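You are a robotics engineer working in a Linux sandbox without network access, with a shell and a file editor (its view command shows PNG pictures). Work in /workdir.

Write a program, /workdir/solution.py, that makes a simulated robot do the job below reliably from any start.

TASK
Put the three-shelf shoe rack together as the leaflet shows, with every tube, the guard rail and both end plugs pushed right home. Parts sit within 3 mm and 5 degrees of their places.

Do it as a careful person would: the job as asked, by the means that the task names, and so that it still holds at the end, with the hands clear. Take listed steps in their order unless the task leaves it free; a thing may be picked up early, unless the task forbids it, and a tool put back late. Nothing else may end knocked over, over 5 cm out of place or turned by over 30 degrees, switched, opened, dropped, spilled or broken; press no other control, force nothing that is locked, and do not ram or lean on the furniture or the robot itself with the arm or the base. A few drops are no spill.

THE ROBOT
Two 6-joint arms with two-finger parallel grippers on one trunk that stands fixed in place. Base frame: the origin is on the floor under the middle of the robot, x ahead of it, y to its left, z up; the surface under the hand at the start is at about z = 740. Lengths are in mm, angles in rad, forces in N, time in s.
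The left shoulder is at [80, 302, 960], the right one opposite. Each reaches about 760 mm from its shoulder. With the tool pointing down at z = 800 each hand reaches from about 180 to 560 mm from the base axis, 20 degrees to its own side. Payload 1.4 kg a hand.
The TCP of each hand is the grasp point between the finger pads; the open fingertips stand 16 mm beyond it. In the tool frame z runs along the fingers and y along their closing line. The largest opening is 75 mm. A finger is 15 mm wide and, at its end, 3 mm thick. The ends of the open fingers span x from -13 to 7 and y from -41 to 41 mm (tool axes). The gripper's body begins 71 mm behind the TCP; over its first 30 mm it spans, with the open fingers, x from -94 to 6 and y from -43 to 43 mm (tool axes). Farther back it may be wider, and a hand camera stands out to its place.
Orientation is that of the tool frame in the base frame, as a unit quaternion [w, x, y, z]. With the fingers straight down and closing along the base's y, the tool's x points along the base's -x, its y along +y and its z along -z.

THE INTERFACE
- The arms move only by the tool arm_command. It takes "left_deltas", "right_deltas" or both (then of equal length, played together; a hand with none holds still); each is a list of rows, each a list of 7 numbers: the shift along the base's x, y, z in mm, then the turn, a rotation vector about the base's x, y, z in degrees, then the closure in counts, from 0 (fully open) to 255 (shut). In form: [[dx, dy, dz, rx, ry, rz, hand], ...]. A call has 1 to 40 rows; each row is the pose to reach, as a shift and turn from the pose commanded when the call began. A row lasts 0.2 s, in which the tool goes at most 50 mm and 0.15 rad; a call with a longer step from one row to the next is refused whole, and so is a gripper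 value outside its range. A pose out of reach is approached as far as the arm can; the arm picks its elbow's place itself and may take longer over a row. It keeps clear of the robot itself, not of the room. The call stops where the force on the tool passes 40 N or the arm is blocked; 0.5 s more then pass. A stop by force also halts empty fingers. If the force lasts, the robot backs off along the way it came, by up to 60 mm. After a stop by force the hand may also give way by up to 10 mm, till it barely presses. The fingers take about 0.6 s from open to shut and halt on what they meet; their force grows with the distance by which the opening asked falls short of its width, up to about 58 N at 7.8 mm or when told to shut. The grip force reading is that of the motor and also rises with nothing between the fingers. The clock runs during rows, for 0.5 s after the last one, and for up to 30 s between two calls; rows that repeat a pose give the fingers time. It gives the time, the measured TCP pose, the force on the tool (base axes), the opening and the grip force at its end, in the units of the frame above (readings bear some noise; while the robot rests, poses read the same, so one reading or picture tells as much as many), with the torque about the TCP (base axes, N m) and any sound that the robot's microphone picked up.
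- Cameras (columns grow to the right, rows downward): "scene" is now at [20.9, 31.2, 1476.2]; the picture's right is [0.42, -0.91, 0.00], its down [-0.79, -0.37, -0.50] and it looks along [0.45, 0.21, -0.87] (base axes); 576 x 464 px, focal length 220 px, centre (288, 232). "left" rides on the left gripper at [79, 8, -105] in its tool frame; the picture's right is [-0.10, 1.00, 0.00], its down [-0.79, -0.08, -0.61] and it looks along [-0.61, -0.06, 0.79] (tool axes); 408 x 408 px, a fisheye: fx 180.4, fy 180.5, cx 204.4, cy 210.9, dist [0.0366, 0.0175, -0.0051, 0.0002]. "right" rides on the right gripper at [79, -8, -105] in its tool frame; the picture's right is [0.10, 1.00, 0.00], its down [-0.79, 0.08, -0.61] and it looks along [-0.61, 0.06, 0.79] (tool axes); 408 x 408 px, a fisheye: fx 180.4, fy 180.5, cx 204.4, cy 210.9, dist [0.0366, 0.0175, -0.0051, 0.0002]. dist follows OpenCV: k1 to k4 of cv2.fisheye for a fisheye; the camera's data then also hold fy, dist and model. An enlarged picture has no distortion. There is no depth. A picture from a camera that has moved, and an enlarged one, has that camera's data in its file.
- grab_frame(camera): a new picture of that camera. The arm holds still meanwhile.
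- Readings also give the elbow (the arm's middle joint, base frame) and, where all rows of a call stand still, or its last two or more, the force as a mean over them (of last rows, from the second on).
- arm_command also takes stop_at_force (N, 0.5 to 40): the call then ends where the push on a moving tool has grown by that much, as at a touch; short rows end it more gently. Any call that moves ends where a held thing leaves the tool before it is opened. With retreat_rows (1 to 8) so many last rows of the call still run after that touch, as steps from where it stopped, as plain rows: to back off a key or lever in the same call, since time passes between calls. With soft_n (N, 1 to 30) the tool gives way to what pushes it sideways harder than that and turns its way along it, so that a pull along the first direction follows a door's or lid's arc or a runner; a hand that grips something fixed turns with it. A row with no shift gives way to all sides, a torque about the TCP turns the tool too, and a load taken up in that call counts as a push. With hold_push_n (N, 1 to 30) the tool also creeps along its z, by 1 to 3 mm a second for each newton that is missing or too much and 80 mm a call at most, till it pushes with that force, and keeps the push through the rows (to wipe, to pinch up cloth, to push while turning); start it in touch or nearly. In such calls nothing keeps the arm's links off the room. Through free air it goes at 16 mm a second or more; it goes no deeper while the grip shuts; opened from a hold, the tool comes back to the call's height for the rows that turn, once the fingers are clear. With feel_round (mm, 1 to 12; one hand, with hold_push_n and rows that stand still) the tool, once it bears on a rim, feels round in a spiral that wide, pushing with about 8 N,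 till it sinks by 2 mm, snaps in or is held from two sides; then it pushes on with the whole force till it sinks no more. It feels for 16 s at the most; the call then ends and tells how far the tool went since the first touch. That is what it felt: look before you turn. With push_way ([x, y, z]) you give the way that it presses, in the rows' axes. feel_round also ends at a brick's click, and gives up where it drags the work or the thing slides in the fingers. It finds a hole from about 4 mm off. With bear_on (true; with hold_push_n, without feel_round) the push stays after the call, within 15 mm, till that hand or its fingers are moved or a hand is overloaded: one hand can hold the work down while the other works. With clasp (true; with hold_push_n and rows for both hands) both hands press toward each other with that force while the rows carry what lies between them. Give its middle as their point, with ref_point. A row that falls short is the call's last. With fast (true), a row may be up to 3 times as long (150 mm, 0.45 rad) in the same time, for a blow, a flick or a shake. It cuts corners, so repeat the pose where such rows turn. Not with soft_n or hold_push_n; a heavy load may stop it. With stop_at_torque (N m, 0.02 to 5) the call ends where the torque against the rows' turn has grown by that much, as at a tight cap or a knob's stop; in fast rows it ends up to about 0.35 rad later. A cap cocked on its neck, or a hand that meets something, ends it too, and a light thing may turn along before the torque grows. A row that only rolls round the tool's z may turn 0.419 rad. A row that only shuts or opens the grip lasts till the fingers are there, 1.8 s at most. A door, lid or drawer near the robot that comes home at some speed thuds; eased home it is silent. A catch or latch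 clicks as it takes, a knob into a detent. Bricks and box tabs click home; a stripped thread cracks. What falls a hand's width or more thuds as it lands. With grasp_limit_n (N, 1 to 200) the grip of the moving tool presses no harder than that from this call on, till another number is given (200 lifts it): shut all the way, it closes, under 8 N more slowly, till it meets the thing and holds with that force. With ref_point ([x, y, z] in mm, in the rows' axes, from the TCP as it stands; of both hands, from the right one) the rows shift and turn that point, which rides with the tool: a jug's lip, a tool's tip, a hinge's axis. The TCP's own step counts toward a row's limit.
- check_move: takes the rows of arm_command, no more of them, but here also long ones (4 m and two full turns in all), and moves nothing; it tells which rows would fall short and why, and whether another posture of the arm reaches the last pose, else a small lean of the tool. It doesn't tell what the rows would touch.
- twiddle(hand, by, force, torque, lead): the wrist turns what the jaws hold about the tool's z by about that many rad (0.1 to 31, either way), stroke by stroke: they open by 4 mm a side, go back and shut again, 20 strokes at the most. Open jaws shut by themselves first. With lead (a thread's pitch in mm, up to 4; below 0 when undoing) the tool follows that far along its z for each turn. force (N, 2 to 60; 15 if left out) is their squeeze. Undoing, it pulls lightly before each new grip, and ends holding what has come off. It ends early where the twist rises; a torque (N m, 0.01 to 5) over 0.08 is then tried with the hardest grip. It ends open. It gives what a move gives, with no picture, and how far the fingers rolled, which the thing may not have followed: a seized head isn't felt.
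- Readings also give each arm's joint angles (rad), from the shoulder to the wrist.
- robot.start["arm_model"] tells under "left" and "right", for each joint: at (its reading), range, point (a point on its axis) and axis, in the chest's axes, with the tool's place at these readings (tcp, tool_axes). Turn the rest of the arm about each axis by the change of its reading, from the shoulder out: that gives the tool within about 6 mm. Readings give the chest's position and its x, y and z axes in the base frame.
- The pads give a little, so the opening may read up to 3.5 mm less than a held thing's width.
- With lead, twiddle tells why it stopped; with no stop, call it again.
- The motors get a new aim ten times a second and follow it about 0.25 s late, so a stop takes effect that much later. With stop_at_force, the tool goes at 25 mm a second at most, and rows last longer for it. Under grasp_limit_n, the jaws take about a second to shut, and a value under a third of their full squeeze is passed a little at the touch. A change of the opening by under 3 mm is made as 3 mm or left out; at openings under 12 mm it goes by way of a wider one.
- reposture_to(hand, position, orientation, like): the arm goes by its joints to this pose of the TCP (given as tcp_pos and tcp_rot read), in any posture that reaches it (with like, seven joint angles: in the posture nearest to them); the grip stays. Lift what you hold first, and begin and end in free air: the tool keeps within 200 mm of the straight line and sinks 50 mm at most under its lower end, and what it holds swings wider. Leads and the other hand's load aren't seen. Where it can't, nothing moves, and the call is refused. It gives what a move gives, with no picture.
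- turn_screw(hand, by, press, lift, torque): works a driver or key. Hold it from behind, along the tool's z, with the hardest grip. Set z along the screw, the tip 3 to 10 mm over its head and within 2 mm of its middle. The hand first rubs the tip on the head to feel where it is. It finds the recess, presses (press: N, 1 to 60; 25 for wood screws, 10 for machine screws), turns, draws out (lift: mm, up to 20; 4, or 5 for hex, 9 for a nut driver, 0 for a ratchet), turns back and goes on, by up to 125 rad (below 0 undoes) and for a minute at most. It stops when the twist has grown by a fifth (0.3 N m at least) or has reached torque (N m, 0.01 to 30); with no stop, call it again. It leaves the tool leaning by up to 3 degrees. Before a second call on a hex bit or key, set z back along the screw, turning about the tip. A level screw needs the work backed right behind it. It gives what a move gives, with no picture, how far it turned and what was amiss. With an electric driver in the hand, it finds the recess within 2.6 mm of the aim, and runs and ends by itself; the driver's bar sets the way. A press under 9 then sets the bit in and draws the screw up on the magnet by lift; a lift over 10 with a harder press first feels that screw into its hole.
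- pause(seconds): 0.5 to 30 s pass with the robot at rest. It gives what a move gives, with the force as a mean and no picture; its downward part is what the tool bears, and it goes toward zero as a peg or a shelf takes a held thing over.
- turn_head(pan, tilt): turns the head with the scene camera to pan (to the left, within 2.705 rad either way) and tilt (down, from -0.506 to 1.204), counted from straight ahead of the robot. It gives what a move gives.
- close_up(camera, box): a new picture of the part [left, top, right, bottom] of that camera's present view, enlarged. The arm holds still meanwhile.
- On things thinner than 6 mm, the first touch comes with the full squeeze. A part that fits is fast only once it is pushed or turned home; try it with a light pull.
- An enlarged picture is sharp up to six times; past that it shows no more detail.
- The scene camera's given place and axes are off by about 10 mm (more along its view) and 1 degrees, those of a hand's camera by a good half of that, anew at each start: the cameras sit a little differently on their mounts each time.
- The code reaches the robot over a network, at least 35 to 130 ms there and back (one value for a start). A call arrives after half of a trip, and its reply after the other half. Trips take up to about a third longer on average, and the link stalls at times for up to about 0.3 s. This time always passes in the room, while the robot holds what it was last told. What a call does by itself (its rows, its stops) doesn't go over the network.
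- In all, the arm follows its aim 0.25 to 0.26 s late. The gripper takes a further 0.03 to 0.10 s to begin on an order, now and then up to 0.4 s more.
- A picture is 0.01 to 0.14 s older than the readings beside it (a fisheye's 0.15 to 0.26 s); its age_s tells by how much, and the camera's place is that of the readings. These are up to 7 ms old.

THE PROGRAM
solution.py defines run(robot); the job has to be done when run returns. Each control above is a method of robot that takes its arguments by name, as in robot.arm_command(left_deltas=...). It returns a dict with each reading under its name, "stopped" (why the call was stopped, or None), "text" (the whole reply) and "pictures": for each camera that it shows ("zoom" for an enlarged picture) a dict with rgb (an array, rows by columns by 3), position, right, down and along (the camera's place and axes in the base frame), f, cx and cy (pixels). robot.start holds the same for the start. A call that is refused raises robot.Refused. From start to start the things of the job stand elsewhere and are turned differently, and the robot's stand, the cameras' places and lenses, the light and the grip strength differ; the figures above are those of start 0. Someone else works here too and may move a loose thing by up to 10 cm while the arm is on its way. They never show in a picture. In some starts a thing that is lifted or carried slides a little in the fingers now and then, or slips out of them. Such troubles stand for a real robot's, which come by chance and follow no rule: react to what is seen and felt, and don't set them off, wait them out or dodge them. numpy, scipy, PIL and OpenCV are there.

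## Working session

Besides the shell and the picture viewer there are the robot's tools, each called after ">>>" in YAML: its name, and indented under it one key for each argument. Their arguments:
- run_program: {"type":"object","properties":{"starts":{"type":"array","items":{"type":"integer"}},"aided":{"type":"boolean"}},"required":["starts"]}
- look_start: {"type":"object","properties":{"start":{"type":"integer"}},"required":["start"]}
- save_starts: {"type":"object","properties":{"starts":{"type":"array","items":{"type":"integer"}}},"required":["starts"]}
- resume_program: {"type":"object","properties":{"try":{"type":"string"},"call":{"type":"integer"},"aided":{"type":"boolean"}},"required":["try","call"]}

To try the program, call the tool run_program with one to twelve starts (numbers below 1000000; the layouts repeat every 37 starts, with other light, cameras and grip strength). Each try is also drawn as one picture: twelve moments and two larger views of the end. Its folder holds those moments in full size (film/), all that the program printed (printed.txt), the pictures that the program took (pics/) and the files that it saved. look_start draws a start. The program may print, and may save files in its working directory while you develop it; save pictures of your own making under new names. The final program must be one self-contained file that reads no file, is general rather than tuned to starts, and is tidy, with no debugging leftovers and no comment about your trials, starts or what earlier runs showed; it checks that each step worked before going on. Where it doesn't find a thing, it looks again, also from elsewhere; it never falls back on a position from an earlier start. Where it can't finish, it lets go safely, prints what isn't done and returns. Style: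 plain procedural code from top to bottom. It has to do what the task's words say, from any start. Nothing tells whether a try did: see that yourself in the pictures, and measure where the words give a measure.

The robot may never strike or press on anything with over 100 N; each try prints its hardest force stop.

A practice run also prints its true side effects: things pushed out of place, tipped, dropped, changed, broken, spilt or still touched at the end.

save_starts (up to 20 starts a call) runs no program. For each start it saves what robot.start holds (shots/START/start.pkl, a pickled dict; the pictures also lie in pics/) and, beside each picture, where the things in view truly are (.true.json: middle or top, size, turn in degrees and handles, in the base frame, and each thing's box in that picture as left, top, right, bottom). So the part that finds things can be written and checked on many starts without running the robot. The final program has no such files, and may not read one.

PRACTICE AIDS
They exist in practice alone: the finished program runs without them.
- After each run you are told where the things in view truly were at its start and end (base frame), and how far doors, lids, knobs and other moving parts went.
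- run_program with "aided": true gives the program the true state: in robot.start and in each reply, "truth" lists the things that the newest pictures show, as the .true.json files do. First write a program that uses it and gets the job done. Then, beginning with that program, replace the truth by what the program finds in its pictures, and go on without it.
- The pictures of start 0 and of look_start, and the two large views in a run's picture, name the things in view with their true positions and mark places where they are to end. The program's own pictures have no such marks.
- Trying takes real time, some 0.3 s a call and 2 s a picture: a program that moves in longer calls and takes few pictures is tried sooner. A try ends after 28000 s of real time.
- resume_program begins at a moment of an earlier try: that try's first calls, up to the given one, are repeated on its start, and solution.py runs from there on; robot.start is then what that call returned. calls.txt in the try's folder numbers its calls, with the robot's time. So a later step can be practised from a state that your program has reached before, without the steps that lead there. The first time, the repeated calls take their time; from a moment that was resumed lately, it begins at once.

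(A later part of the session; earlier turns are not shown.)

```bash
cd /workdir && cat src/move.py
```

```text
# ---------------------------------------------------------------- moving
# The joints are soft, so every row leads the wanted posture by what friction
# and the held weight will take away again.

FRICTION = np.array([2.0, 0.0, 2.5, 2.5, 4.0, 4.0]) / 1000


def call(name, **arguments):
    try:
        reply = getattr(S['robot'], name)(**arguments)
    except S['robot'].Refused as refusal:
        raise Failed(f'{name} was refused: {refusal}')
    record(name, arguments, reply)  # DEV
    if 'left_tcp_pos' in reply:
        for hand in ('left', 'right'):
            read_arm(hand, reply)
    return reply


def play(hand, poses, **options):
    """Send the arm through poses, given as it reads them. Says whether it got through."""
    arm = S[hand]
    for first in range(0, len(poses), 40):
        part = poses[first:first + 40]
        steps = [gap_between(arm['command'], T) for T in part]
        rows = [[*map(float, s[:3]), *map(float, np.degrees(s[3:])), arm['closure']] for s in steps]
        reply = call('arm_command', **{hand + '_deltas': rows}, **options)
        short = reply['stopped'] or 'out of reach' in reply['text']
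        arm['command'] = chain(hand, arm['q'])[0] if short else part[-1]
        if arm['held'] and (arm['gap'] < 4 or 'left the tool' in str(reply['stopped'])):
            arm['held'] = None
            raise Failed(f'a part slipped out of the {hand} hand')
        if short:
            return False
    return True


def give(hand, q, force, point):
    """How far the joints yield to the reaction of a force (N) that acts at a point of the tool."""
    T, axes, points = chain(hand, q)
    return jacobian(T @ shift(*point), axes, points)[:3].T @ force / 1000 / STIFFNESS


def drag(hand, q):
    """Each joint's lag from friction, and its sag under what the hand holds."""
    held = S[hand]['held']
    friction = FRICTION + [0, 0.65e-3 * abs(own_weight(*chain(hand, q))[1]) + 1e-4, 0, 0, 0, 0]
    return friction, give(hand, q, held['weight'] * UP, held['centre']) if held else 0 * q


def follow(hand, path, touch=False, rest=2):
    """Take the joints along a list of postures. With `touch`, the way may end against something."""
    arm, last = S[hand], S[hand]['q']
    friction, sag = drag(hand, last)
    lead = posture(hand, arm['command'])[0] - last - sag
    way = np.clip(lead / friction, -1, 1)
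    strain = lead - way * friction
    rows = []
    for k, q in enumerate(path):
        friction, sag = drag(hand, q)
        way, last = np.clip(way + (q - last) / 0.0006, -1, 1), q
        rows.append(q + friction * way + sag + strain * max(0, 1 - (k + 1) / min(len(path), 4)))
    through = play(hand, [chain(hand, q)[0] for q in rows + rows[-1:] * rest])
    if through and not touch:
        arm['command'] = chain(hand, arm['q'] + rows[-1] - last)[0]
    miss = gap_between(chain(hand, last)[0], chain(hand, arm['q'])[0])  # DEV
    DEV['log'][-1]['miss'] = miss  # DEV
    if np.linalg.norm(miss[:3]) > 4 and not touch: note('  missed by', hand, miss[:3], np.degrees(miss[3:]))  # DEV
    return through


def paced(hand, path, pace, easing=3):
    """Postures along path(0..1), eased at both ends, with the tool going at most `pace` mm a row."""
    s = np.linspace(0, 1, 25)
    poses = [chain(hand, path(v))[0] for v in s]
    steps = np.array([gap_between(A, B) for A, B in zip(poses, poses[1:])])
    cost = np.maximum(np.linalg.norm(steps[:, :3], axis=1), 320 * np.linalg.norm(steps[:, 3:], axis=1)) / pace
    done = np.r_[0, np.cumsum(cost + 1e-9)]
    count = int(np.ceil(done[-1]))
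    share = np.cumsum(np.convolve(np.ones(count), np.ones(min(count, easing))))
    return [path(v) for v in np.interp(share / share[-1] * done[-1], done, s)]


def line(hand, target, pace=25.0, touch=False):
    """Straight move of the true tool to `target`."""
    first, last = chain(hand, S[hand]['q'])[0], chain(hand, reach(hand, target))[0]
    return follow(hand, paced(hand, lambda s: posture(hand, blend(first, last, s))[0], pace), touch)


def swing(hand, postures, pace=35.0):
    """Move by the joints through some postures."""
    corners = [S[hand]['q'], *postures]
    path = sum((paced(hand, lambda s: a + s * (b - a), pace, 5) for a, b in zip(corners, corners[1:])), [])
    if not follow(hand, path, rest=4) and np.abs(S[hand]['q'] - corners[-1]).max() > 0.06:
        raise Failed(f'the {hand} arm was stopped on its way')


def settle(hand, target, point=(0, 0, 0), within=(0.8, 2.0), tries=4, pace=12.0):
    """Work against friction till `point` of the tool is where `target` has it."""
    for _ in range(tries):
        now = where(hand)
        error = put(target, point) - put(now, point)
        upright = np.linalg.norm(gap_between(now, target)[3:]) < 0.012
        if np.linalg.norm(error[:2]) < within[0] and abs(error[2]) < within[1] and upright:
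            break
        line(hand, shift(*(0.85 * error)) @ now if upright else blend(now, target, 0.9), min(pace, 0.5 + np.linalg.norm(error) / 2))
    return put(target, point) - put(where(hand), point)


def press(hand, force, point=(0, 0, 0), hold=3):
    """One push with so many newtons from where the tool stands, eased off again within the call."""
    q = S[hand]['q']
    first, rest = posture(hand, S[hand]['command'])[0], q + drag(hand, q)[1]
    last = rest + give(hand, q, force, point)
    grow = paced(hand, lambda s: first + s * (last - first), 25.0)
    fall = paced(hand, lambda s: last + s * (rest - last), 30.0)
    return play(hand, [chain(hand, p)[0] for p in grow + grow[-1:] * hold + fall + fall[-1:] * 2])


def bear_down(hand, by):
    """Push straight down, as hard as would take the free tool `by` mm lower. The push stays."""
    q = S[hand]['q']
    step = give(hand, q, -UP, (0, 0, 0))
    step *= -by / (jacobian(*chain(hand, q))[2] @ step)
    follow(hand, paced(hand, lambda s: q + s * step, 6), touch=True)


def fingers(hand, opening, rows=3):
    S[hand]['closure'] = int(round(255 * (1 - opening / FULL_OPEN)))
    play(hand, [S[hand]['command']] * rows)
    return S[hand]['gap']


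# ---------------------------------------------------------------- keeping clear
# Things are boxes in S['boxes']; the arm, and what it holds, is a set of balls.

FINGER_BALLS = np.array([[-3, 1, 8, 8], [-7, 2, -10, 10], [-14, 4, -30, 14], [-14, 12, -55, 18], [-50, 12, -58, 18]])
BODY_BALLS = np.array([[-22, 16, -92, 30], [-22, -16, -92, 30], [-66, 16, -92, 30], [-66, -16, -92, 30],
                       [-44, 0, -140, 38], [-44, 0, -190, 45]])
WRIST = np.array([-44, 0, -166.0])
CAMERA_BALLS = np.array([[84, 8, -112, 18], [58, 8, -126, 10], [35, 8, -135, 10], [12, 8, -143, 10]])
PLATE_EDGE = 165.0
OWN_BODY = dict(plate=(inv(shift(0, 0, 430)), np.array([PLATE_EDGE, 465, 430])),
                left=(inv(shift(55, 300, 900)), np.array([67, 55, 108])),
                right=(inv(shift(55, -300, 900)), np.array([67, 55, 108])))
NOTHING = np.zeros((1, 3)), np.zeros(1)
FIRST_FOREARM_BALL, FIRST_BODY_BALL = 4, 11
FIRST_FINGER_BALL = FIRST_BODY_BALL + len(BODY_BALLS) + len(CAMERA_BALLS)
FIRST_LOAD_BALL = FIRST_FINGER_BALL + 2 * len(FINGER_BALLS)


def box(name, T, half):
    S['boxes'][name] = inv(T), np.array(half, float)


def block(name, low, high):
    box(name, shift(*np.add(low, high) / 2), np.subtract(high, low) / 2)


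def balls(hand, q, gap, held):
    T, _, points, _ = true_chain(hand, q)
    finger = FINGER_BALLS + [0, gap / 2, 0, 0]
    own = np.vstack([BODY_BALLS, CAMERA_BALLS * [1, 1 if hand == 'left' else -1, 1, 1], finger, finger * [1, -1, 1, 1]]
                    + ([held['balls']] if held else []))
    motor = points[4] + 22 * unit(points[4] - put(T, WRIST))
    links = np.vstack([np.linspace(points[1], points[2], 4, endpoint=False), np.linspace(points[2], points[3], 6), motor])
    return np.vstack([links, put(T, own[:, :3])]), np.r_[np.full(len(links), 44.0), own[:, 3]]


def distances(points, boxes=None):
    """Distance of every point (columns) from every box (rows); negative inside."""
    frames, halves = map(np.array, zip(*(boxes or S['boxes']).values()))
    out = np.abs(points @ frames[:, :3, :3].transpose(0, 2, 1) + frames[:, None, :3, 3]) - halves[:, None]
    return np.linalg.norm(np.maximum(out, 0), axis=2) + np.minimum(out.max(2), 0)


def present_balls(hand):
    arm = S[hand]
    if arm.get('balls for') is not arm['q']:
        arm['balls for'], arm['balls'] = arm['q'], balls(hand, arm['q'], arm['gap'], arm['held'])
    return arm['balls']


def clearance(hand, q, gap, held=None, skip=(), other=None):
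    """Least distance of the arm from things and from the robot. Fingers and load may touch those in `skip`."""
    centres, radii = balls(hand, q, gap, held)
    places, sizes = other or present_balls(OTHER[hand])
    apart = np.vstack([distances(centres), (cdist(places, centres) - sizes[:, None]).min(0)]) - radii
    apart[[name in skip for name in (*S['boxes'], 'other arm')], FIRST_FINGER_BALL:] = np.inf
    S['nearest'] = (*S['boxes'], 'other arm')[apart.min(1).argmin()], apart.min(0).argmin()  # DEV
    as_read = centres + put(chain(hand, q)[0], BODY_BALLS[0, :3]) - centres[FIRST_BODY_BALL]
    trunk = (distances(as_read, OWN_BODY) - radii)[:, FIRST_FOREARM_BALL:]
    carried = cdist(centres[:FIRST_BODY_BALL], centres[FIRST_LOAD_BALL:]) - radii[FIRST_LOAD_BALL:] - radii[0]
    if 3 * trunk.min() - 9 < apart.min(): S['nearest'] = 'own', trunk.min(0).argmin() + 4  # DEV
    return min(apart.min(), 3 * trunk.min() - 9, carried.min(initial=np.inf))


def detours(hand, q):
    """Postures above this one, and nearer to the arm's foot or farther from it."""
    T = chain(hand, q)[0]
    inward = unit((S[hand]['point'][0] - T[:3, 3]) * [1, 1, 0])
    found = [posture(hand, shift(*(up * UP + back * inward)) @ T) for up in (0, 40, 90, 160, 240, 320) for back in (0, 70, 150, 240, -90)]
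    return [p for p, margin in found[1:] if margin > 0.02]


def strays(hand, start, goal, count):
    """Postures scattered round the straight way between two others."""
    chance, found = S['chance'], []
    for _ in range(8 * count):
        q = start + chance.uniform(-0.1, 1.1) * (goal - start) + chance.normal(size=6) * chance.uniform(0.05, 0.35)
        again, margin = posture(hand, chain(hand, q)[0])
        if len(found) < count and margin > 0.02 and np.abs(again - q).max() < 0.05:
            found.append(q)
    return found


def route(hand, goal, room=22.0):
    """Short way to a posture that keeps `room` clear, or as nearly so as can be found."""
    arm = S[hand]
    ends = [arm['q'], goal]

    def free(q):
        return clearance(hand, q, arm['gap'], arm['held'])

    at_ends = [free(q) for q in ends]

    def shortfall(q):
        return min(room, *[c - 1 + 0.12 * np.linalg.norm((q - end) * 400) for c, end in zip(at_ends, ends)]) - free(q)

    def leg_shortfall(a, b, steps):
        worst = 1.0
        for s in sorted(np.linspace(0, 1, steps)[1:-1], key=lambda s: (2.5 * s + 0.25) % 0.5):
            worst = max(worst, shortfall(a + s * (b - a)))
            if worst > room - 6:
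                return np.inf
        return worst - 1

    nodes, checked = list(ends), {}
    for more in (lambda: [], lambda: detours(hand, ends[0]) + detours(hand, goal), lambda: strays(hand, *ends, 120),
                 lambda: strays(hand, *ends, 200)):
        nodes += [q for q in more() if shortfall(q) < 4]
        lengths = cdist(*[np.array(nodes) * [500, 500, 400, 200, 200, 100]] * 2)
        cost = lengths + 60
        for (a, b), worst in checked.items():
            cost[a, b] = cost[b, a] = cost[a, b] + 60 * worst
        for _ in range(900):
            total, before = dijkstra(cost, indices=1, return_predecessors=True)
            way = [0]
            while np.isfinite(total[0]) and way[-1] != 1:
                way.append(before[way[-1]])
            legs = [tuple(sorted(leg)) for leg in zip(way, way[1:])]
            unknown = [leg for leg in sorted(legs) if leg not in checked]
            if not unknown:
                break
            a, b = unknown[0]
            checked[a, b] = leg_shortfall(nodes[a], nodes[b], int(lengths[a, b] / 22) + 3)
            cost[a, b] = cost[b, a] = cost[a, b] + 60 * checked[a, b]
        if legs and not unknown and (len(nodes) > 90 or sum(checked[leg] for leg in legs) < 2):
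            break
    if not legs or unknown:
        raise Failed(f'the {hand} arm finds no free way')
    if len(legs) > 3 or sum(checked[leg] for leg in legs) > 2: note('  tight route', [round(checked[leg]) for leg in legs], len(nodes), len(checked), round(total[0]), np.array(at_ends))  # DEV
    return [nodes[k] for k in way[1:]]


def travel(hand, target, pace=35.0):
    swing(hand, route(hand, reach(hand, target)), pace)


def ease(hand, poses, gap, held=None, skip=(), least=-9.0, other=None):
    """1 if the poses lie well within reach and clear of things, 0 if one is at a limit or touches."""
    worst = 1.0
    for T in poses:
        q, margin = joints_for(hand, T, 2)
        worst = min(worst, margin / 0.12)
        if worst > least:
            worst = min(worst, clearance(hand, q, gap, held, skip, other) / 18)
        if worst <= least:
            break
    return worst


def easiest(options, rate, least=-9.0):
    """The option with the best rate(option, least) less its cost, and that worth. Options are (cost, option)."""
    best = None
    for cost, option in sorted(options, key=lambda o: o[0]):
        if 1 - cost <= least:
            break
        worth = rate(option, least + cost) - cost
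        if worth > least:
            best, least = option, worth
    return best, least


def load(pose, weight, centre, balls, rests=()):
    """What the hand holds: the part's pose in the tool frame, its weight, its balls, and poses to leave it at."""
    return dict(pose=pose, weight=weight, centre=put(pose, centre), balls=np.c_[put(pose, balls[:, :3]), balls[:, 3]],
                own=(weight, centre, balls), rests=rests)


def take_up(hand, T, part, rests=None):
    """Note that the hand now holds the part that stood at T."""
    S[hand]['held'] = load(inv(where(hand)) @ T, *part, rests or [T])
    map_things()


def held_at(hand):
    return where(hand) @ S[hand]['held']['pose']


def seen_held(hand, T):
    """Note where the held part was seen."""
    held = S[hand]['held']
    S[hand]['held'] = load(inv(where(hand)) @ T, *held['own'], held['rests'])


def tool_for(hand, T):
    """Tool pose that puts the held part at T."""
    return T @ inv(S[hand]['held']['pose'])


def in_sight(hand, G, point, skip=()):
    """1 if the hand's camera has a good view of a point with the tool at G, 0 if it barely shows."""
    C = G @ S[hand]['mount'] @ nudge(S[hand]['x'][MOUNT])
    aside = np.degrees(np.arccos(unit(put(inv(C), point))[2]))
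    apart = distances(np.linspace(C[:3, 3], point, 30)[2:-4])[[name not in skip for name in S['boxes']]]
    return min(1, (62 - aside) / 5, (apart.min() - 3) / 8)


def draw_away(hand, way, pace):
    """Straight along `way`, by as much of it as the arm can reach."""
    ways = [s * way for s in np.linspace(0, 1, 11)[1:] if joints_for(hand, shift(*s * way) @ where(hand))[1] > 0.02]
    if ways:
        line(hand, shift(*ways[-1]) @ where(hand), pace)


def rise(hand, by, pace):
    draw_away(hand, by * UP, pace)


def back_off(hand, by=45.0, pace=15.0):
    draw_away(hand, -by * where(hand)[:3, 2], pace)
```

```bash
cd /workdir && sed -n 1,480p src/steps.py
```

```text
# ---------------------------------------------------------------- what stands where

PITCH, SOCKET_DEPTH = 167.0, 18.0
TABLE_Z, WALL_Y = 740.0, -460.0
RAIL_FROM_PANEL = shift(-125, 38, RAIL_HEIGHT + 2 - PANEL_HEIGHT)
BOARD_SLIDE = 33.0


def map_things():
    """Rebuild the boxes that the arms keep clear of."""
    S['boxes'] = {}
    block('table', (100, -900, 600), (1400, 1400, TABLE_Z))
    block('pole', (-60, -45, 0), (30, 45, 1600))
    block('room', (-400, -900, 0), (1400, WALL_Y, 1600))
    x0, x1, y0, y1 = S['work']
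    block('beyond', (x1, -900, 0), (1400, 1400, 1500))
    block('right of the work', (x0, -900, 0), (1400, y0, 865))
    x0, x1, y0, y1 = S['board']
    block('board', (x0 + 42, y0, 0), (x1, y1 - 6, BOARD_Z + 27))
    for kind in ('loose', 'rack'):
        for k, T in enumerate(S[kind]):
            box((kind, k), T @ shift(z=-19), (HALF_LENGTH + 8, HALF_WIDTH + 8, 19))
    for k, T in enumerate(S['tubes']):
        box(('tube', k), T @ shift(z=-TUBE_LENGTH / 2), (5, 5, TUBE_LENGTH / 2))
    for k, T in enumerate(S['panels']):
        box(('panel', k), T @ shift(z=-PANEL_HEIGHT / 2), (HALF_WIDTH + 8, 8, PANEL_HEIGHT / 2))
    for T in (S['rail'], S['guard']):
        if T is not None:
            box('rail', T @ shift(z=-35), (HALF_LENGTH + 15, 5, 40))
    for level, k in S['posts']:
        box(('post', level, k), post_top(level, k) @ shift(z=-TUBE_LENGTH / 2), (5, 5, TUBE_LENGTH / 2))
    for level, end in S['walls']:
        box(('wall', level, end), S['rack'][level] @ shift(end * HALF_LENGTH, 0, PANEL_HEIGHT / 2), (8, HALF_WIDTH + 8, PANEL_HEIGHT / 2))


def named(kind):
    return [name for name in S['boxes'] if name[0] == kind]


def socket(level, k):
    return put(S['rack'][level], SOCKETS[k])


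def ends_from_right(level):
    return sorted((-1, 1), key=lambda end: end * S['rack'][level][1, 0])


def end_sockets(level, end):
    """The near and the far socket at one end of a shelf."""
    return sorted((k for k in range(4) if SOCKETS[k, 0] * end > 0), key=lambda k: socket(level, k)[0])


def post_top(level, k):
    return shift(*socket(level, k) + (TUBE_LENGTH - SOCKET_DEPTH) * UP)


def radial(hand, heading, radius, z, pitch, yaw=0.0, roll=0.0):
    """Tool pose given round the arm's foot."""
    a = np.radians(heading)
    p = np.r_[S[hand]['point'][0][:2] + radius * np.array([np.cos(a), np.sin(a)]), z]
    return tool(p, heading + yaw, pitch, roll)


def park(hand):
    """Take a hand out of the scene camera's way. What it holds stays as upright as it is."""
    heading, arm = 80 if hand == 'left' else 0, S[hand]
    target = radial(hand, heading, 270, 1060, 55) if hand == 'left' else radial(hand, heading, 185, 1120, 35)
    if arm['held']:
        R = turn([0, 0, np.radians(heading) - np.arctan2(*where(hand)[1::-1, 2])]) @ where(hand)[:3, :3]
        options = [(0, rigid(R, radial(hand, heading, radius, z, 0)[:3, 3])) for radius in (270, 360, 450) for z in (1060, 1140)]
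        target = easiest(options, lambda G, least: ease(hand, [G], arm['gap'], arm['held'], least=least), -99)[0]
    if np.abs(reach(hand, target) - arm['q']).max() > 0.05:
        travel(hand, target)


def board_pictures():
    park('left')
    x0, x1, y0, y1 = S['board']
    return [close_view('scene', [[x, y + dy, z] for x in (x0, x1) for dy in (-75, 75) for z in (760, 916)], 0)
            for y in np.linspace(y0 + 60, y1 - 60, 4)]


def in_hand(part):
    return sum(bool(S[hand]['held']) and S[hand]['held']['own'][2] is part[2] for hand in ('left', 'right'))


def off_rack(point):
    return (np.abs(put(inv(S['rack'][0]), point)[:2]) > [HALF_LENGTH + 15, HALF_WIDTH + 15]).any()


def look_at_board():
    """Find the tubes and the panels that are still to be used."""
    pictures = board_pictures()
    S['tubes'] = find_tubes(pictures, 8 - len(S['posts']) - in_hand(TUBE_LOAD), lambda p: off_rack(p) and p[0] < S['board'][1] + 110)
    S['panels'] = find_panels(pictures, 4 - len(S['walls']) - in_hand(PANEL_LOAD))


def misses_at(T):
    """How often a grip has failed at this place."""
    return sum(np.linalg.norm(T[:3, 3] - p) < 12 for p in S['missed'])


def survey_table():
    """Find the shelves and the parts on the board. Says whether all were found."""
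    shelves = survey_shelves()
    if shelves is None:
        return False
    right, middle, left = shelves
    S.update(rack=[middle], loose=[left, right], spare=left, posts=[], walls=[], rail=None, guard=None, plugs=[], caps=[], missed=[])
    corners = [put(T, SOCKETS) for T in shelves]
    S['work'] = corners[0][:, 0].min() - 60, np.vstack(corners)[:, 0].max() + 90, corners[0][:, 1].min() - 45, corners[2][:, 1].max()
    S['board'] = corners[1][:, 0].min() - 250, corners[1][:, 0].min() - 25, corners[0][:, 1].max() + 80, corners[2][:, 1].min() - 20
    look_at_board()
    if len(S['tubes']) < 8 or len(S['panels']) < 4:
        return False
    points = np.vstack([T[:3, 3] for T in S['tubes']] + [put(T, [side * HALF_WIDTH, 0, 0]) for T in S['panels'] for side in (-1, 1)])
    low, high = points.min(0), points.max(0)
    S['rail'] = min(S['panels'], key=lambda T: T[0, 3]) @ RAIL_FROM_PANEL
    S['holders'] = [T[:2, 3] for T in S['tubes']]
    S['board'] = np.array([S['rail'][0, 3] - 15, high[0] + 10, low[1] - 25, high[1] + 15])
    S['slide'] = BOARD_SLIDE * (S['rail'][0, 3] < PLATE_EDGE + 45)
    map_things()
    return True


def learn_arms():
    """Show each hand's camera the shelves from several postures."""
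    middle, left, right = [T @ PRINT_FACE for T in S['rack'] + S['loose']]
    ahead = 0.4 * (middle[0, 3] - 595)
    views = dict(
        left=[(50, 380, 1030, 70, 0, 0, [left, middle]), (35, 520, 1020, 45, 25, -25, [left, middle]),
              (20, 400, 1050, 70, -40, 25, [middle, left]), (0, 520, 1010, 35, 0, 0, [middle, left]),
              (-10, 330, 1030, 60, 35, 30, [middle, left]), (-25, 520, 1000, 50, -30, -30, [right, middle]),
              (-45, 380, 1020, 72, 25, 0, [right, middle]), (-10, 400, 1060, 45, 0, -45, [middle, right])],
        right=[(25, 380, 1030, 70, 0, 0, [right, middle]), (35, 520, 1030, 45, 25, -25, [middle, right]),
               (45, 400, 1040, 70, -40, 25, [right, middle]), (15, 450, 1010, 45, 40, 30, [right, middle]),
               (30, 300, 1000, 50, 0, -35, [right, middle])])
    for hand in ('right', 'left'):
        for k, (heading, radius, z, pitch, yaw, roll, faces) in enumerate(views[hand]):
            travel(hand, radial(hand, heading, radius + ahead, z, pitch, yaw, roll))
            locate_hand(hand, faces, rough=k < 4)
        park(hand)
    for hand in ('left', 'right'):  # DEV
        x, sd = S[hand]['x'], np.sqrt(np.diag(S[hand]['cov']))  # DEV
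        note(hand, 'off', np.degrees(x[OFFSET]), 'mount', x[MOUNT][:3], np.degrees(x[MOUNT][3:]), 'foot', x[FOOT][:3], np.degrees(x[FOOT][3:]))  # DEV


def get_ready():
    """Find all parts, turning the head anew if need be, and learn where the hands truly are."""
    block('not yet seen', (120, -900, 0), (1400, 1400, 920))
    block('room', (-400, -900, 0), (1400, WALL_Y, 1600))
    for hand in ('right', 'left'):
        park(hand)
    for pan, tilt in ((0.42, 0.9), (0.47, 0.95), (0.36, 0.86), (0.52, 0.88), (0.3, 0.97)):
        call('turn_head', pan=pan, tilt=tilt)
        S['scene'] = camera_pose(whole_view('scene'))
        if survey_table():
            return learn_arms()
    raise Failed('not all parts are to be seen')


# ---------------------------------------------------------------- gripping

def grip(hand, T, G, start, opening, width, check):
    """Go from the tool pose `start` straight to G, on the part at T, and shut the fingers on that width."""
    S['missed'].append(T[:3, 3])
    fingers(hand, opening, 2)
    travel(hand, start)
    if not check():
        raise Failed('a part is no longer where it was')
    settle(hand, start, within=(1.2, 3))
    line(hand, G, 10, touch=True)
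    if np.linalg.norm(where(hand)[:3, 3] - G[:3, 3]) < 7:
        settle(hand, G, within=(1.0, 1.2), tries=2)
        if width[0] < fingers(hand, 0) < width[1]:
            return S['missed'].pop()
    note('grip failed', S[hand]['gap'], where(hand)[:3, 3] - G[:3, 3])  # DEV
    fingers(hand, opening)
    line(hand, start, 15)
    raise Failed('the fingers do not get hold of a part')


def let_go(hand, opening):
    S[hand]['held'] = None
    fingers(hand, opening)


def put_down(hand):
    """Leave what the hand holds at a place where it rests safely."""
    arm = S[hand]
    T, _ = easiest([(0, T) for T in arm['held']['rests']],
                   lambda T, least: ease(hand, [tool_for(hand, T), tool_for(hand, shift(z=45) @ T)], 26, least=least), -99)
    travel(hand, tool_for(hand, shift(z=45) @ T), 22)
    settle(hand, tool_for(hand, shift(z=32) @ T))
    line(hand, tool_for(hand, T), 4, touch=True)
    let_go(hand, 28)
    back_off(hand)


FINGER_CORNER = np.array([7.0, 0, 16])


def corner_at(point, heading, pitch):
    """Tool pose with the fingers' lowest corner at a point."""
    return tool(point, heading, pitch) @ shift(*-FINGER_CORNER)


def press_on(point, force):
    """Push down on a point of the rack with the left hand's shut fingers."""
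    options = [(abs(pitch - 50) / 300 + abs(yaw) / 300, corner_at(point, bearing('left', point) + yaw, pitch))
               for pitch in range(10, 81, 10) for yaw in range(-48, 49, 16)]
    G, _ = easiest(options, lambda G, least: ease('left', [G, shift(z=20) @ G], 0, skip=[*named('rack'), *named('post'), *named('wall'), 'rail'], least=least), -0.3)
    if G is None:
        raise Failed('a place to press on is out of reach')
    fingers('left', 0)
    travel('left', shift(z=20) @ G)
    line('left', shift(z=-3) @ G, 4, touch=True)
    press('left', -force * UP, FINGER_CORNER)
    rise('left', 30, 10)


def meeting_place(giving, taking, approach, part, opening, least):
    """Pose of a part at which the right hand can offer it and the left one take it, coming from `approach`, and its worth."""
    held = load(inv(giving), *part)

    def rate(T, least):
        worth = ease('right', [T @ giving, T @ giving @ shift(z=-40)], opening, held, ['other arm'], least, NOTHING)
        if worth > least:
            other = balls('right', joints_for('right', T @ giving, 2)[0], opening, None)
            worth = min(worth, ease('left', [T @ taking, T @ approach], opening, least=least, other=other))
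        return worth

    heading = np.arctan2(taking[1, 2], taking[0, 2])
    options = [(abs(yaw + 10) / 300 + abs(y) / 1500 + abs(z - 1000) / 1500 + abs(x - 320) / 1500,
                flat(x, y, z, np.radians(yaw) - heading) @ shift(*-taking[:3, 3]))
               for x in range(240, 441, 20) for y in range(-60, 101, 20) for z in (920, 940, 980, 1020, 1060) for yaw in (-55, -40, -25, -10, -3, 5, 20)]
    return easiest(options, rate, least)


def plan_hand_over(givings, takings, part, opening):
    """The best of some grips of the right hand and of the left one (each with its approach), and where they meet."""
    best, least = None, -0.2
    for giving, (taking, approach) in itertools.product(givings, takings):
        meeting, least = meeting_place(giving, taking, approach, part, opening, least)
        if meeting is not None:
            best = giving, (meeting, taking, approach)
    if best is None:
        raise Failed('the hands find no place to meet')
    note('meeting', best[0][:3, 3], best[1][1][:3, 3], (best[1][0] @ best[1][1])[:3, 3], np.degrees(yaw_of(best[1][0])), least)  # DEV
    return best


def hand_over(meeting, taking, approach, opening, width, see, rest):
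    """Pass what the right hand holds to the left one, which comes from `approach` and grips at `taking` (in the part's frame)."""
    travel('right', tool_for('right', meeting), 22)
    fingers('left', opening, 2)
    for _ in range(3):
        see('right')
        T = held_at('right')
        travel('left', T @ approach)
        settle('left', T @ approach, within=(1.2, 2))
        line('left', T @ taking, 8, touch=True)
        e = settle('left', T @ taking, within=(1.0, 1.2), tries=2)
        note('taking', e)  # DEV
        if width[0] < fingers('left', 0) < width[1]:
            spare = S['spare'][:2, 3]
            take_up('left', T, S['right']['held']['own'], [flat(*spare, TABLE_Z, yaw) @ rest for yaw in np.radians(range(0, 360, 15))])
            let_go('right', opening)
            back_off('right', 40, 12)
            return park('right')
        fingers('left', opening)
        line('left', T @ approach, 12)
        park('left')
    raise Failed('the left hand does not get hold of the part')


# ---------------------------------------------------------------- the base shelf

SHELF_LOAD = 1.6, np.array([0, 0, -15.0]), np.insert(grid(-201, 201, -103, 103, 33.5, -19).reshape(-1, 3), 3, 19, axis=1)
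BAR_WIDTH = (10.0, 16.0)


def bar_grip(end, side, along, pitch):
    """Tool pose on an end bar, in the shelf's frame."""
    return tool([end * HALF_LENGTH, side * along, -7], 90 * side, pitch)


def find_shelf_near(old):
    """Pose of a level shelf that was last seen at `old`."""
    new = see_shelf_on(old, old[2, 3])
    if new is None:
        park('left')
        for guess in search_print(whole_view('scene'), old[2, 3], old)[:1]:
            new = see_shelf_on(guess, old[2, 3], rough=True)
    if new is None:
        raise Failed('a shelf is not to be seen')
    return levelled(new)


def see_rack():
    """Bring the rack's pose up to date from its uppermost shelf. Says how far it has moved."""
    old = S['rack'][-1]
    new = find_shelf_near(old)
    S['rack'] = [new @ inv(old) @ T for T in S['rack']]
    map_things()
    return np.linalg.norm(put(new, SOCKETS) - put(old, SOCKETS), axis=1).max()


def base_place():
    """Where the base shelf has to lie for the left hand to reach all round the rack, or None if it lies there."""
    T, foot = S['rack'][0], S['left']['point'][0] + S['left']['x'][FOOT][:3]
    far = np.linalg.norm((put(T, SOCKETS) - foot)[:, :2], axis=1).max()
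    beside = max([put(L, SOCKETS)[:, 1].max() for L in S['loose'] if L[1, 3] < T[1, 3]], default=-1e3)
    y = max(foot[1], beside + HALF_LENGTH + 30)
    x = max(S['board'][1] + 1.3 * S['slide'] + HALF_WIDTH + 20, min(T[0, 3], foot[0] + 512))
    place = flat(x, y, RIM_Z, np.copysign(np.pi / 2, yaw_of(T)))
    too_far = far > max(655, np.linalg.norm((put(place, SOCKETS) - foot)[:, :2], axis=1).max() + 6)
    return place if too_far or T[1, 3] > y + 15 or T[0, 3] < x - 9 else None


def plan_base(T, place):
    """Grip on the base shelf, and the poses through which it is drawn to `place`, or part of the way there."""
    def rate(option, least):
        G, way = option
        return min(ease('left', [T @ G, shift(z=40) @ T @ G], 28, skip=[('rack', 0), 'table'], least=least),
                   ease('left', [pose @ G for pose in way], 20, skip=[('rack', 0), 'table'], least=least))

    ways = [(1 - share, [flat(T[0, 3], goal[1, 3], RIM_Z, yaw_of(goal)), goal]) for share in (1, 0.7, 0.4) for goal in [blend(T, place, share)]]
    best, worth = easiest([(cost + abs(along) / 500, (bar_grip(end, np.sign(T[0, 1]), along, pitch), way)) for cost, way in ways
                           for end in (-1, 1) for along in range(-84, 40, 12) for pitch in range(35, 66, 5)], rate, -0.8)
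    if best is None:
        raise Failed('no grip on the base shelf is within reach')
    note('base', T[:2, 3], place[:2, 3], best[1][1][:2, 3], 'grip', best[0][:2, 3], np.degrees(np.arcsin(-best[0][2, 2])), worth)  # DEV
    return best


def bring_base_near():
    if S['left']['held']:
        let_go('left', 20)
        rise('left', 45, 15)
    for _ in range(5):
        see_rack()
        T, place = S['rack'][0], base_place()
        if place is None:
            return
        G, way = plan_base(T, place)
        grip('left', T, T @ G, shift(z=40) @ T @ G, 28, BAR_WIDTH, lambda: see_rack() < 3)
        take_up('left', T, SHELF_LOAD)
        for pose in (T, *way):
            line('left', tool_for('left', shift(z=6) @ pose), 12)
        S['left']['held']['weight'] = 0
        line('left', tool_for('left', way[-1]), 6, touch=True)
        let_go('left', 20)
        S['rack'] = way[-1:]
        map_things()
        rise('left', 45, 15)
    raise Failed('the base shelf does not come within reach')


# ---------------------------------------------------------------- the tubes

TUBE_LOAD = 0.2, np.array([0, 0, -80.0]), np.insert(np.linspace([0, 0, -5], [0, 0, -160], 12), 3, 6, axis=1)
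TUBE_TIP = np.array([0, 0, -TUBE_LENGTH])
TUBE_WIDTH = (7.0, 10.5)


def beside_socket(level, k):
    """Shift from a seated part to a place outside the socket, where the cameras see both its tip and the rim."""
    back = (S['left']['point'][0] - socket(level, k)) * [1, 1, 0]
    nearer = unit(back) * np.clip(np.linalg.norm(back) - 680, 0, 10)
    return shift(*np.sign(SOCKETS[k, 0]) * 20 * S['rack'][level][:3, 0] + nearer + (SOCKET_DEPTH + 12) * UP)


def turned_to(T, hold, heading):
    """Tool pose on an upright part at T. `hold` is the tool's pose in that part's frame, which is turned to this heading."""
    return flat(*T[:3, 3], np.radians(heading) - np.arctan2(hold[1, 2], hold[0, 2])) @ hold


def tube_seating(level, k, hold, least):
    """Best tool pose that seats a tube in socket k, with the tool at `hold` in the tube's frame, and its worth."""
    mouth = socket(level, k)
    out, view = bearing('left', mouth), np.degrees(np.arctan2(*(mouth - S['scene'][:3, 3])[1::-1]))

    def rate(G, least):
        hover = beside_socket(level, k) @ G
        sight = 0.6 + 0.4 * max(-1.2, in_sight('left', hover, mouth, [('rack', level), 'board']))
        return min(ease('left', [hover, G, G @ shift(z=-45)], 24, least=least), 1) * sight if sight > least else -9

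    return easiest([(abs(yaw) / 300 + max(0, 30 - abs(out + yaw - view)) / 60, turned_to(post_top(level, k), hold, out + yaw))
                    for yaw in (0, -12, 12, -24, 24, -40, 40, 55)], rate, least)


def plan_tube(level, k):
    """Which tube to take for socket k, with what tool pose, and how far under its top."""
    order = [(T[0, 3] if level else -T[1, 3]) for T in S['tubes']]
    plans = {}

    def rate_pick(option, least):
        n, G, depth = option
        return ease('left', [G, shift(z=depth + 24) @ G, shift(z=TUBE_LENGTH + 20) @ G], 24, skip=[('tube', n)], least=least)

    def rate(option, least):
        depth, pitch, short = option
        hold = tool(-depth * UP, 0, pitch) @ shift(z=-short)
        place, placing = tube_seating(level, k, hold, least)
        if place is None:
            return -9
        picks = [(abs(yaw) / 400 + (order[n] - min(order)) / 250 + 0.3 * misses_at(T), (n, turned_to(T, hold, bearing('left', T[:3, 3]) + yaw), depth))
                 for n, T in enumerate(S['tubes']) for yaw in (0, -15, 15, -30, 30, -45, 45, -60, 60)]
        plans[option], picking = easiest(picks, rate_pick, least)
        return min(placing, picking) if plans[option] else -9

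    best, worth = easiest([(abs(pitch - 50) / 300 + (depth - 32) / 300 + short / 28, (depth, pitch, short)) for depth in (32, 45, 53, 60, 70)
                           for pitch in range(5, 70, 5) for short in (0, 7)], rate, -0.8)
    note('plan tube', level, k, best, worth)  # DEV
    if best is None:
        raise Failed('no tube is found that can be brought to a socket')
    return plans[best]


def rod_is_there(T, radius, skip):
    """Check a standing tube or sleeve (its top at T) with the hand's camera, and let the arm learn from it."""
    picture = close_view('left', put(T, [[0, 0, 6], [0, 0, -55]]), 14)
    for doubt in (1.5, 3.5):
        belief = dict(T=T, cov=spread(doubt, [1.5, 1.5, 0.01]))
        if see_sides(belief, picture, [0, 0, -6], [0, 0, -60], radius, skip):
            if see_end(belief, picture, np.zeros(3), UP, radius, skip) and np.linalg.norm(belief['T'][:3, 3] - T[:3, 3]) < 3:
                learn_point('left', picture, T[:3, 3], belief['T'][:3, 3])
            told('there', belief, T)  # DEV
            return True
    told('there', belief, T)  # DEV
    return False


def see_tube_over(level, k):
    """Measure the held tube against a socket, with the hand's camera and the scene camera."""
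    T, mouth, skip = held_at('left'), socket(level, k), [('rack', level)]
    near = close_view('left', [mouth - 3 * UP, put(T, [0, 0, -115])], 14)
    far = close_view('scene', [mouth, put(T, [0, 0, -60])], 22)
    sight_mouth('left', near, mouth, SOCKET_MOUTH)
    beliefs = []
    for slid in (1, 2.5):
        belief = held_belief('left', slid * np.array([3, 2, 3]), [0.7, 2 * slid, 0.7])
        T = belief['T']  # DEV
        seen = [see_sides(belief, near, [0, 0, -155], [0, 0, -112], TUBE_RADIUS, skip),
                see_end(belief, near, TUBE_TIP, -UP, TUBE_RADIUS, skip, plain=True)]
        add_arm_doubt(belief, 'left')
        seen += [see_sides(belief, far, [0, 0, -155], [0, 0, -60], TUBE_RADIUS, skip),
                 see_end(belief, far, TUBE_TIP, -UP, TUBE_RADIUS, skip, plain=True)]
        told('tube', belief, T, TUBE_TIP)  # DEV
        beliefs.append((sum(seen), belief))
        if seen[0] and seen[2] and (seen[1] or seen[3]):
            break
    seen_held('left', max(beliefs, key=lambda b: b[0])[1]['T'])
    held_truth('tube', [0, 0, -82.5])  # DEV


def upright_at(T, point, own=(0, 0, 0)):
    """The pose T, stood upright by the least turn and moved so that its own point lies at `point`."""
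    T = rigid(turn(np.cross(T[:3, 2], UP)) @ T[:3, :3])
    return shift(*point - put(T, own)) @ T


def insert_tube(level, k):
    """Lower the held tube into socket k till it stands on the socket's floor."""
    for offset in ((0, 0), (0, 0), (3.5, 0), (-3.5, 0), (0, 3.5), (0, -3.5)):
        if see_rack() > 8:
            raise Failed('the rack has been moved')
        see_tube_over(level, k)
        mouth, tip = socket(level, k) + [*offset, 0], put(S['left']['held']['pose'], TUBE_TIP)
        at_mouth = tool_for('left', upright_at(held_at('left'), mouth, TUBE_TIP))
        height = put(where('left'), tip)[2] - mouth[2]
        if height < 6:
            rise('left', 10 - height, 8)
        line('left', shift(z=9) @ at_mouth, 6)
        e = settle('left', shift(z=6) @ at_mouth, tip)
        line('left', shift(z=-14) @ at_mouth, 3.5, touch=True)
        depth = mouth[2] - put(where('left'), tip)[2]
```

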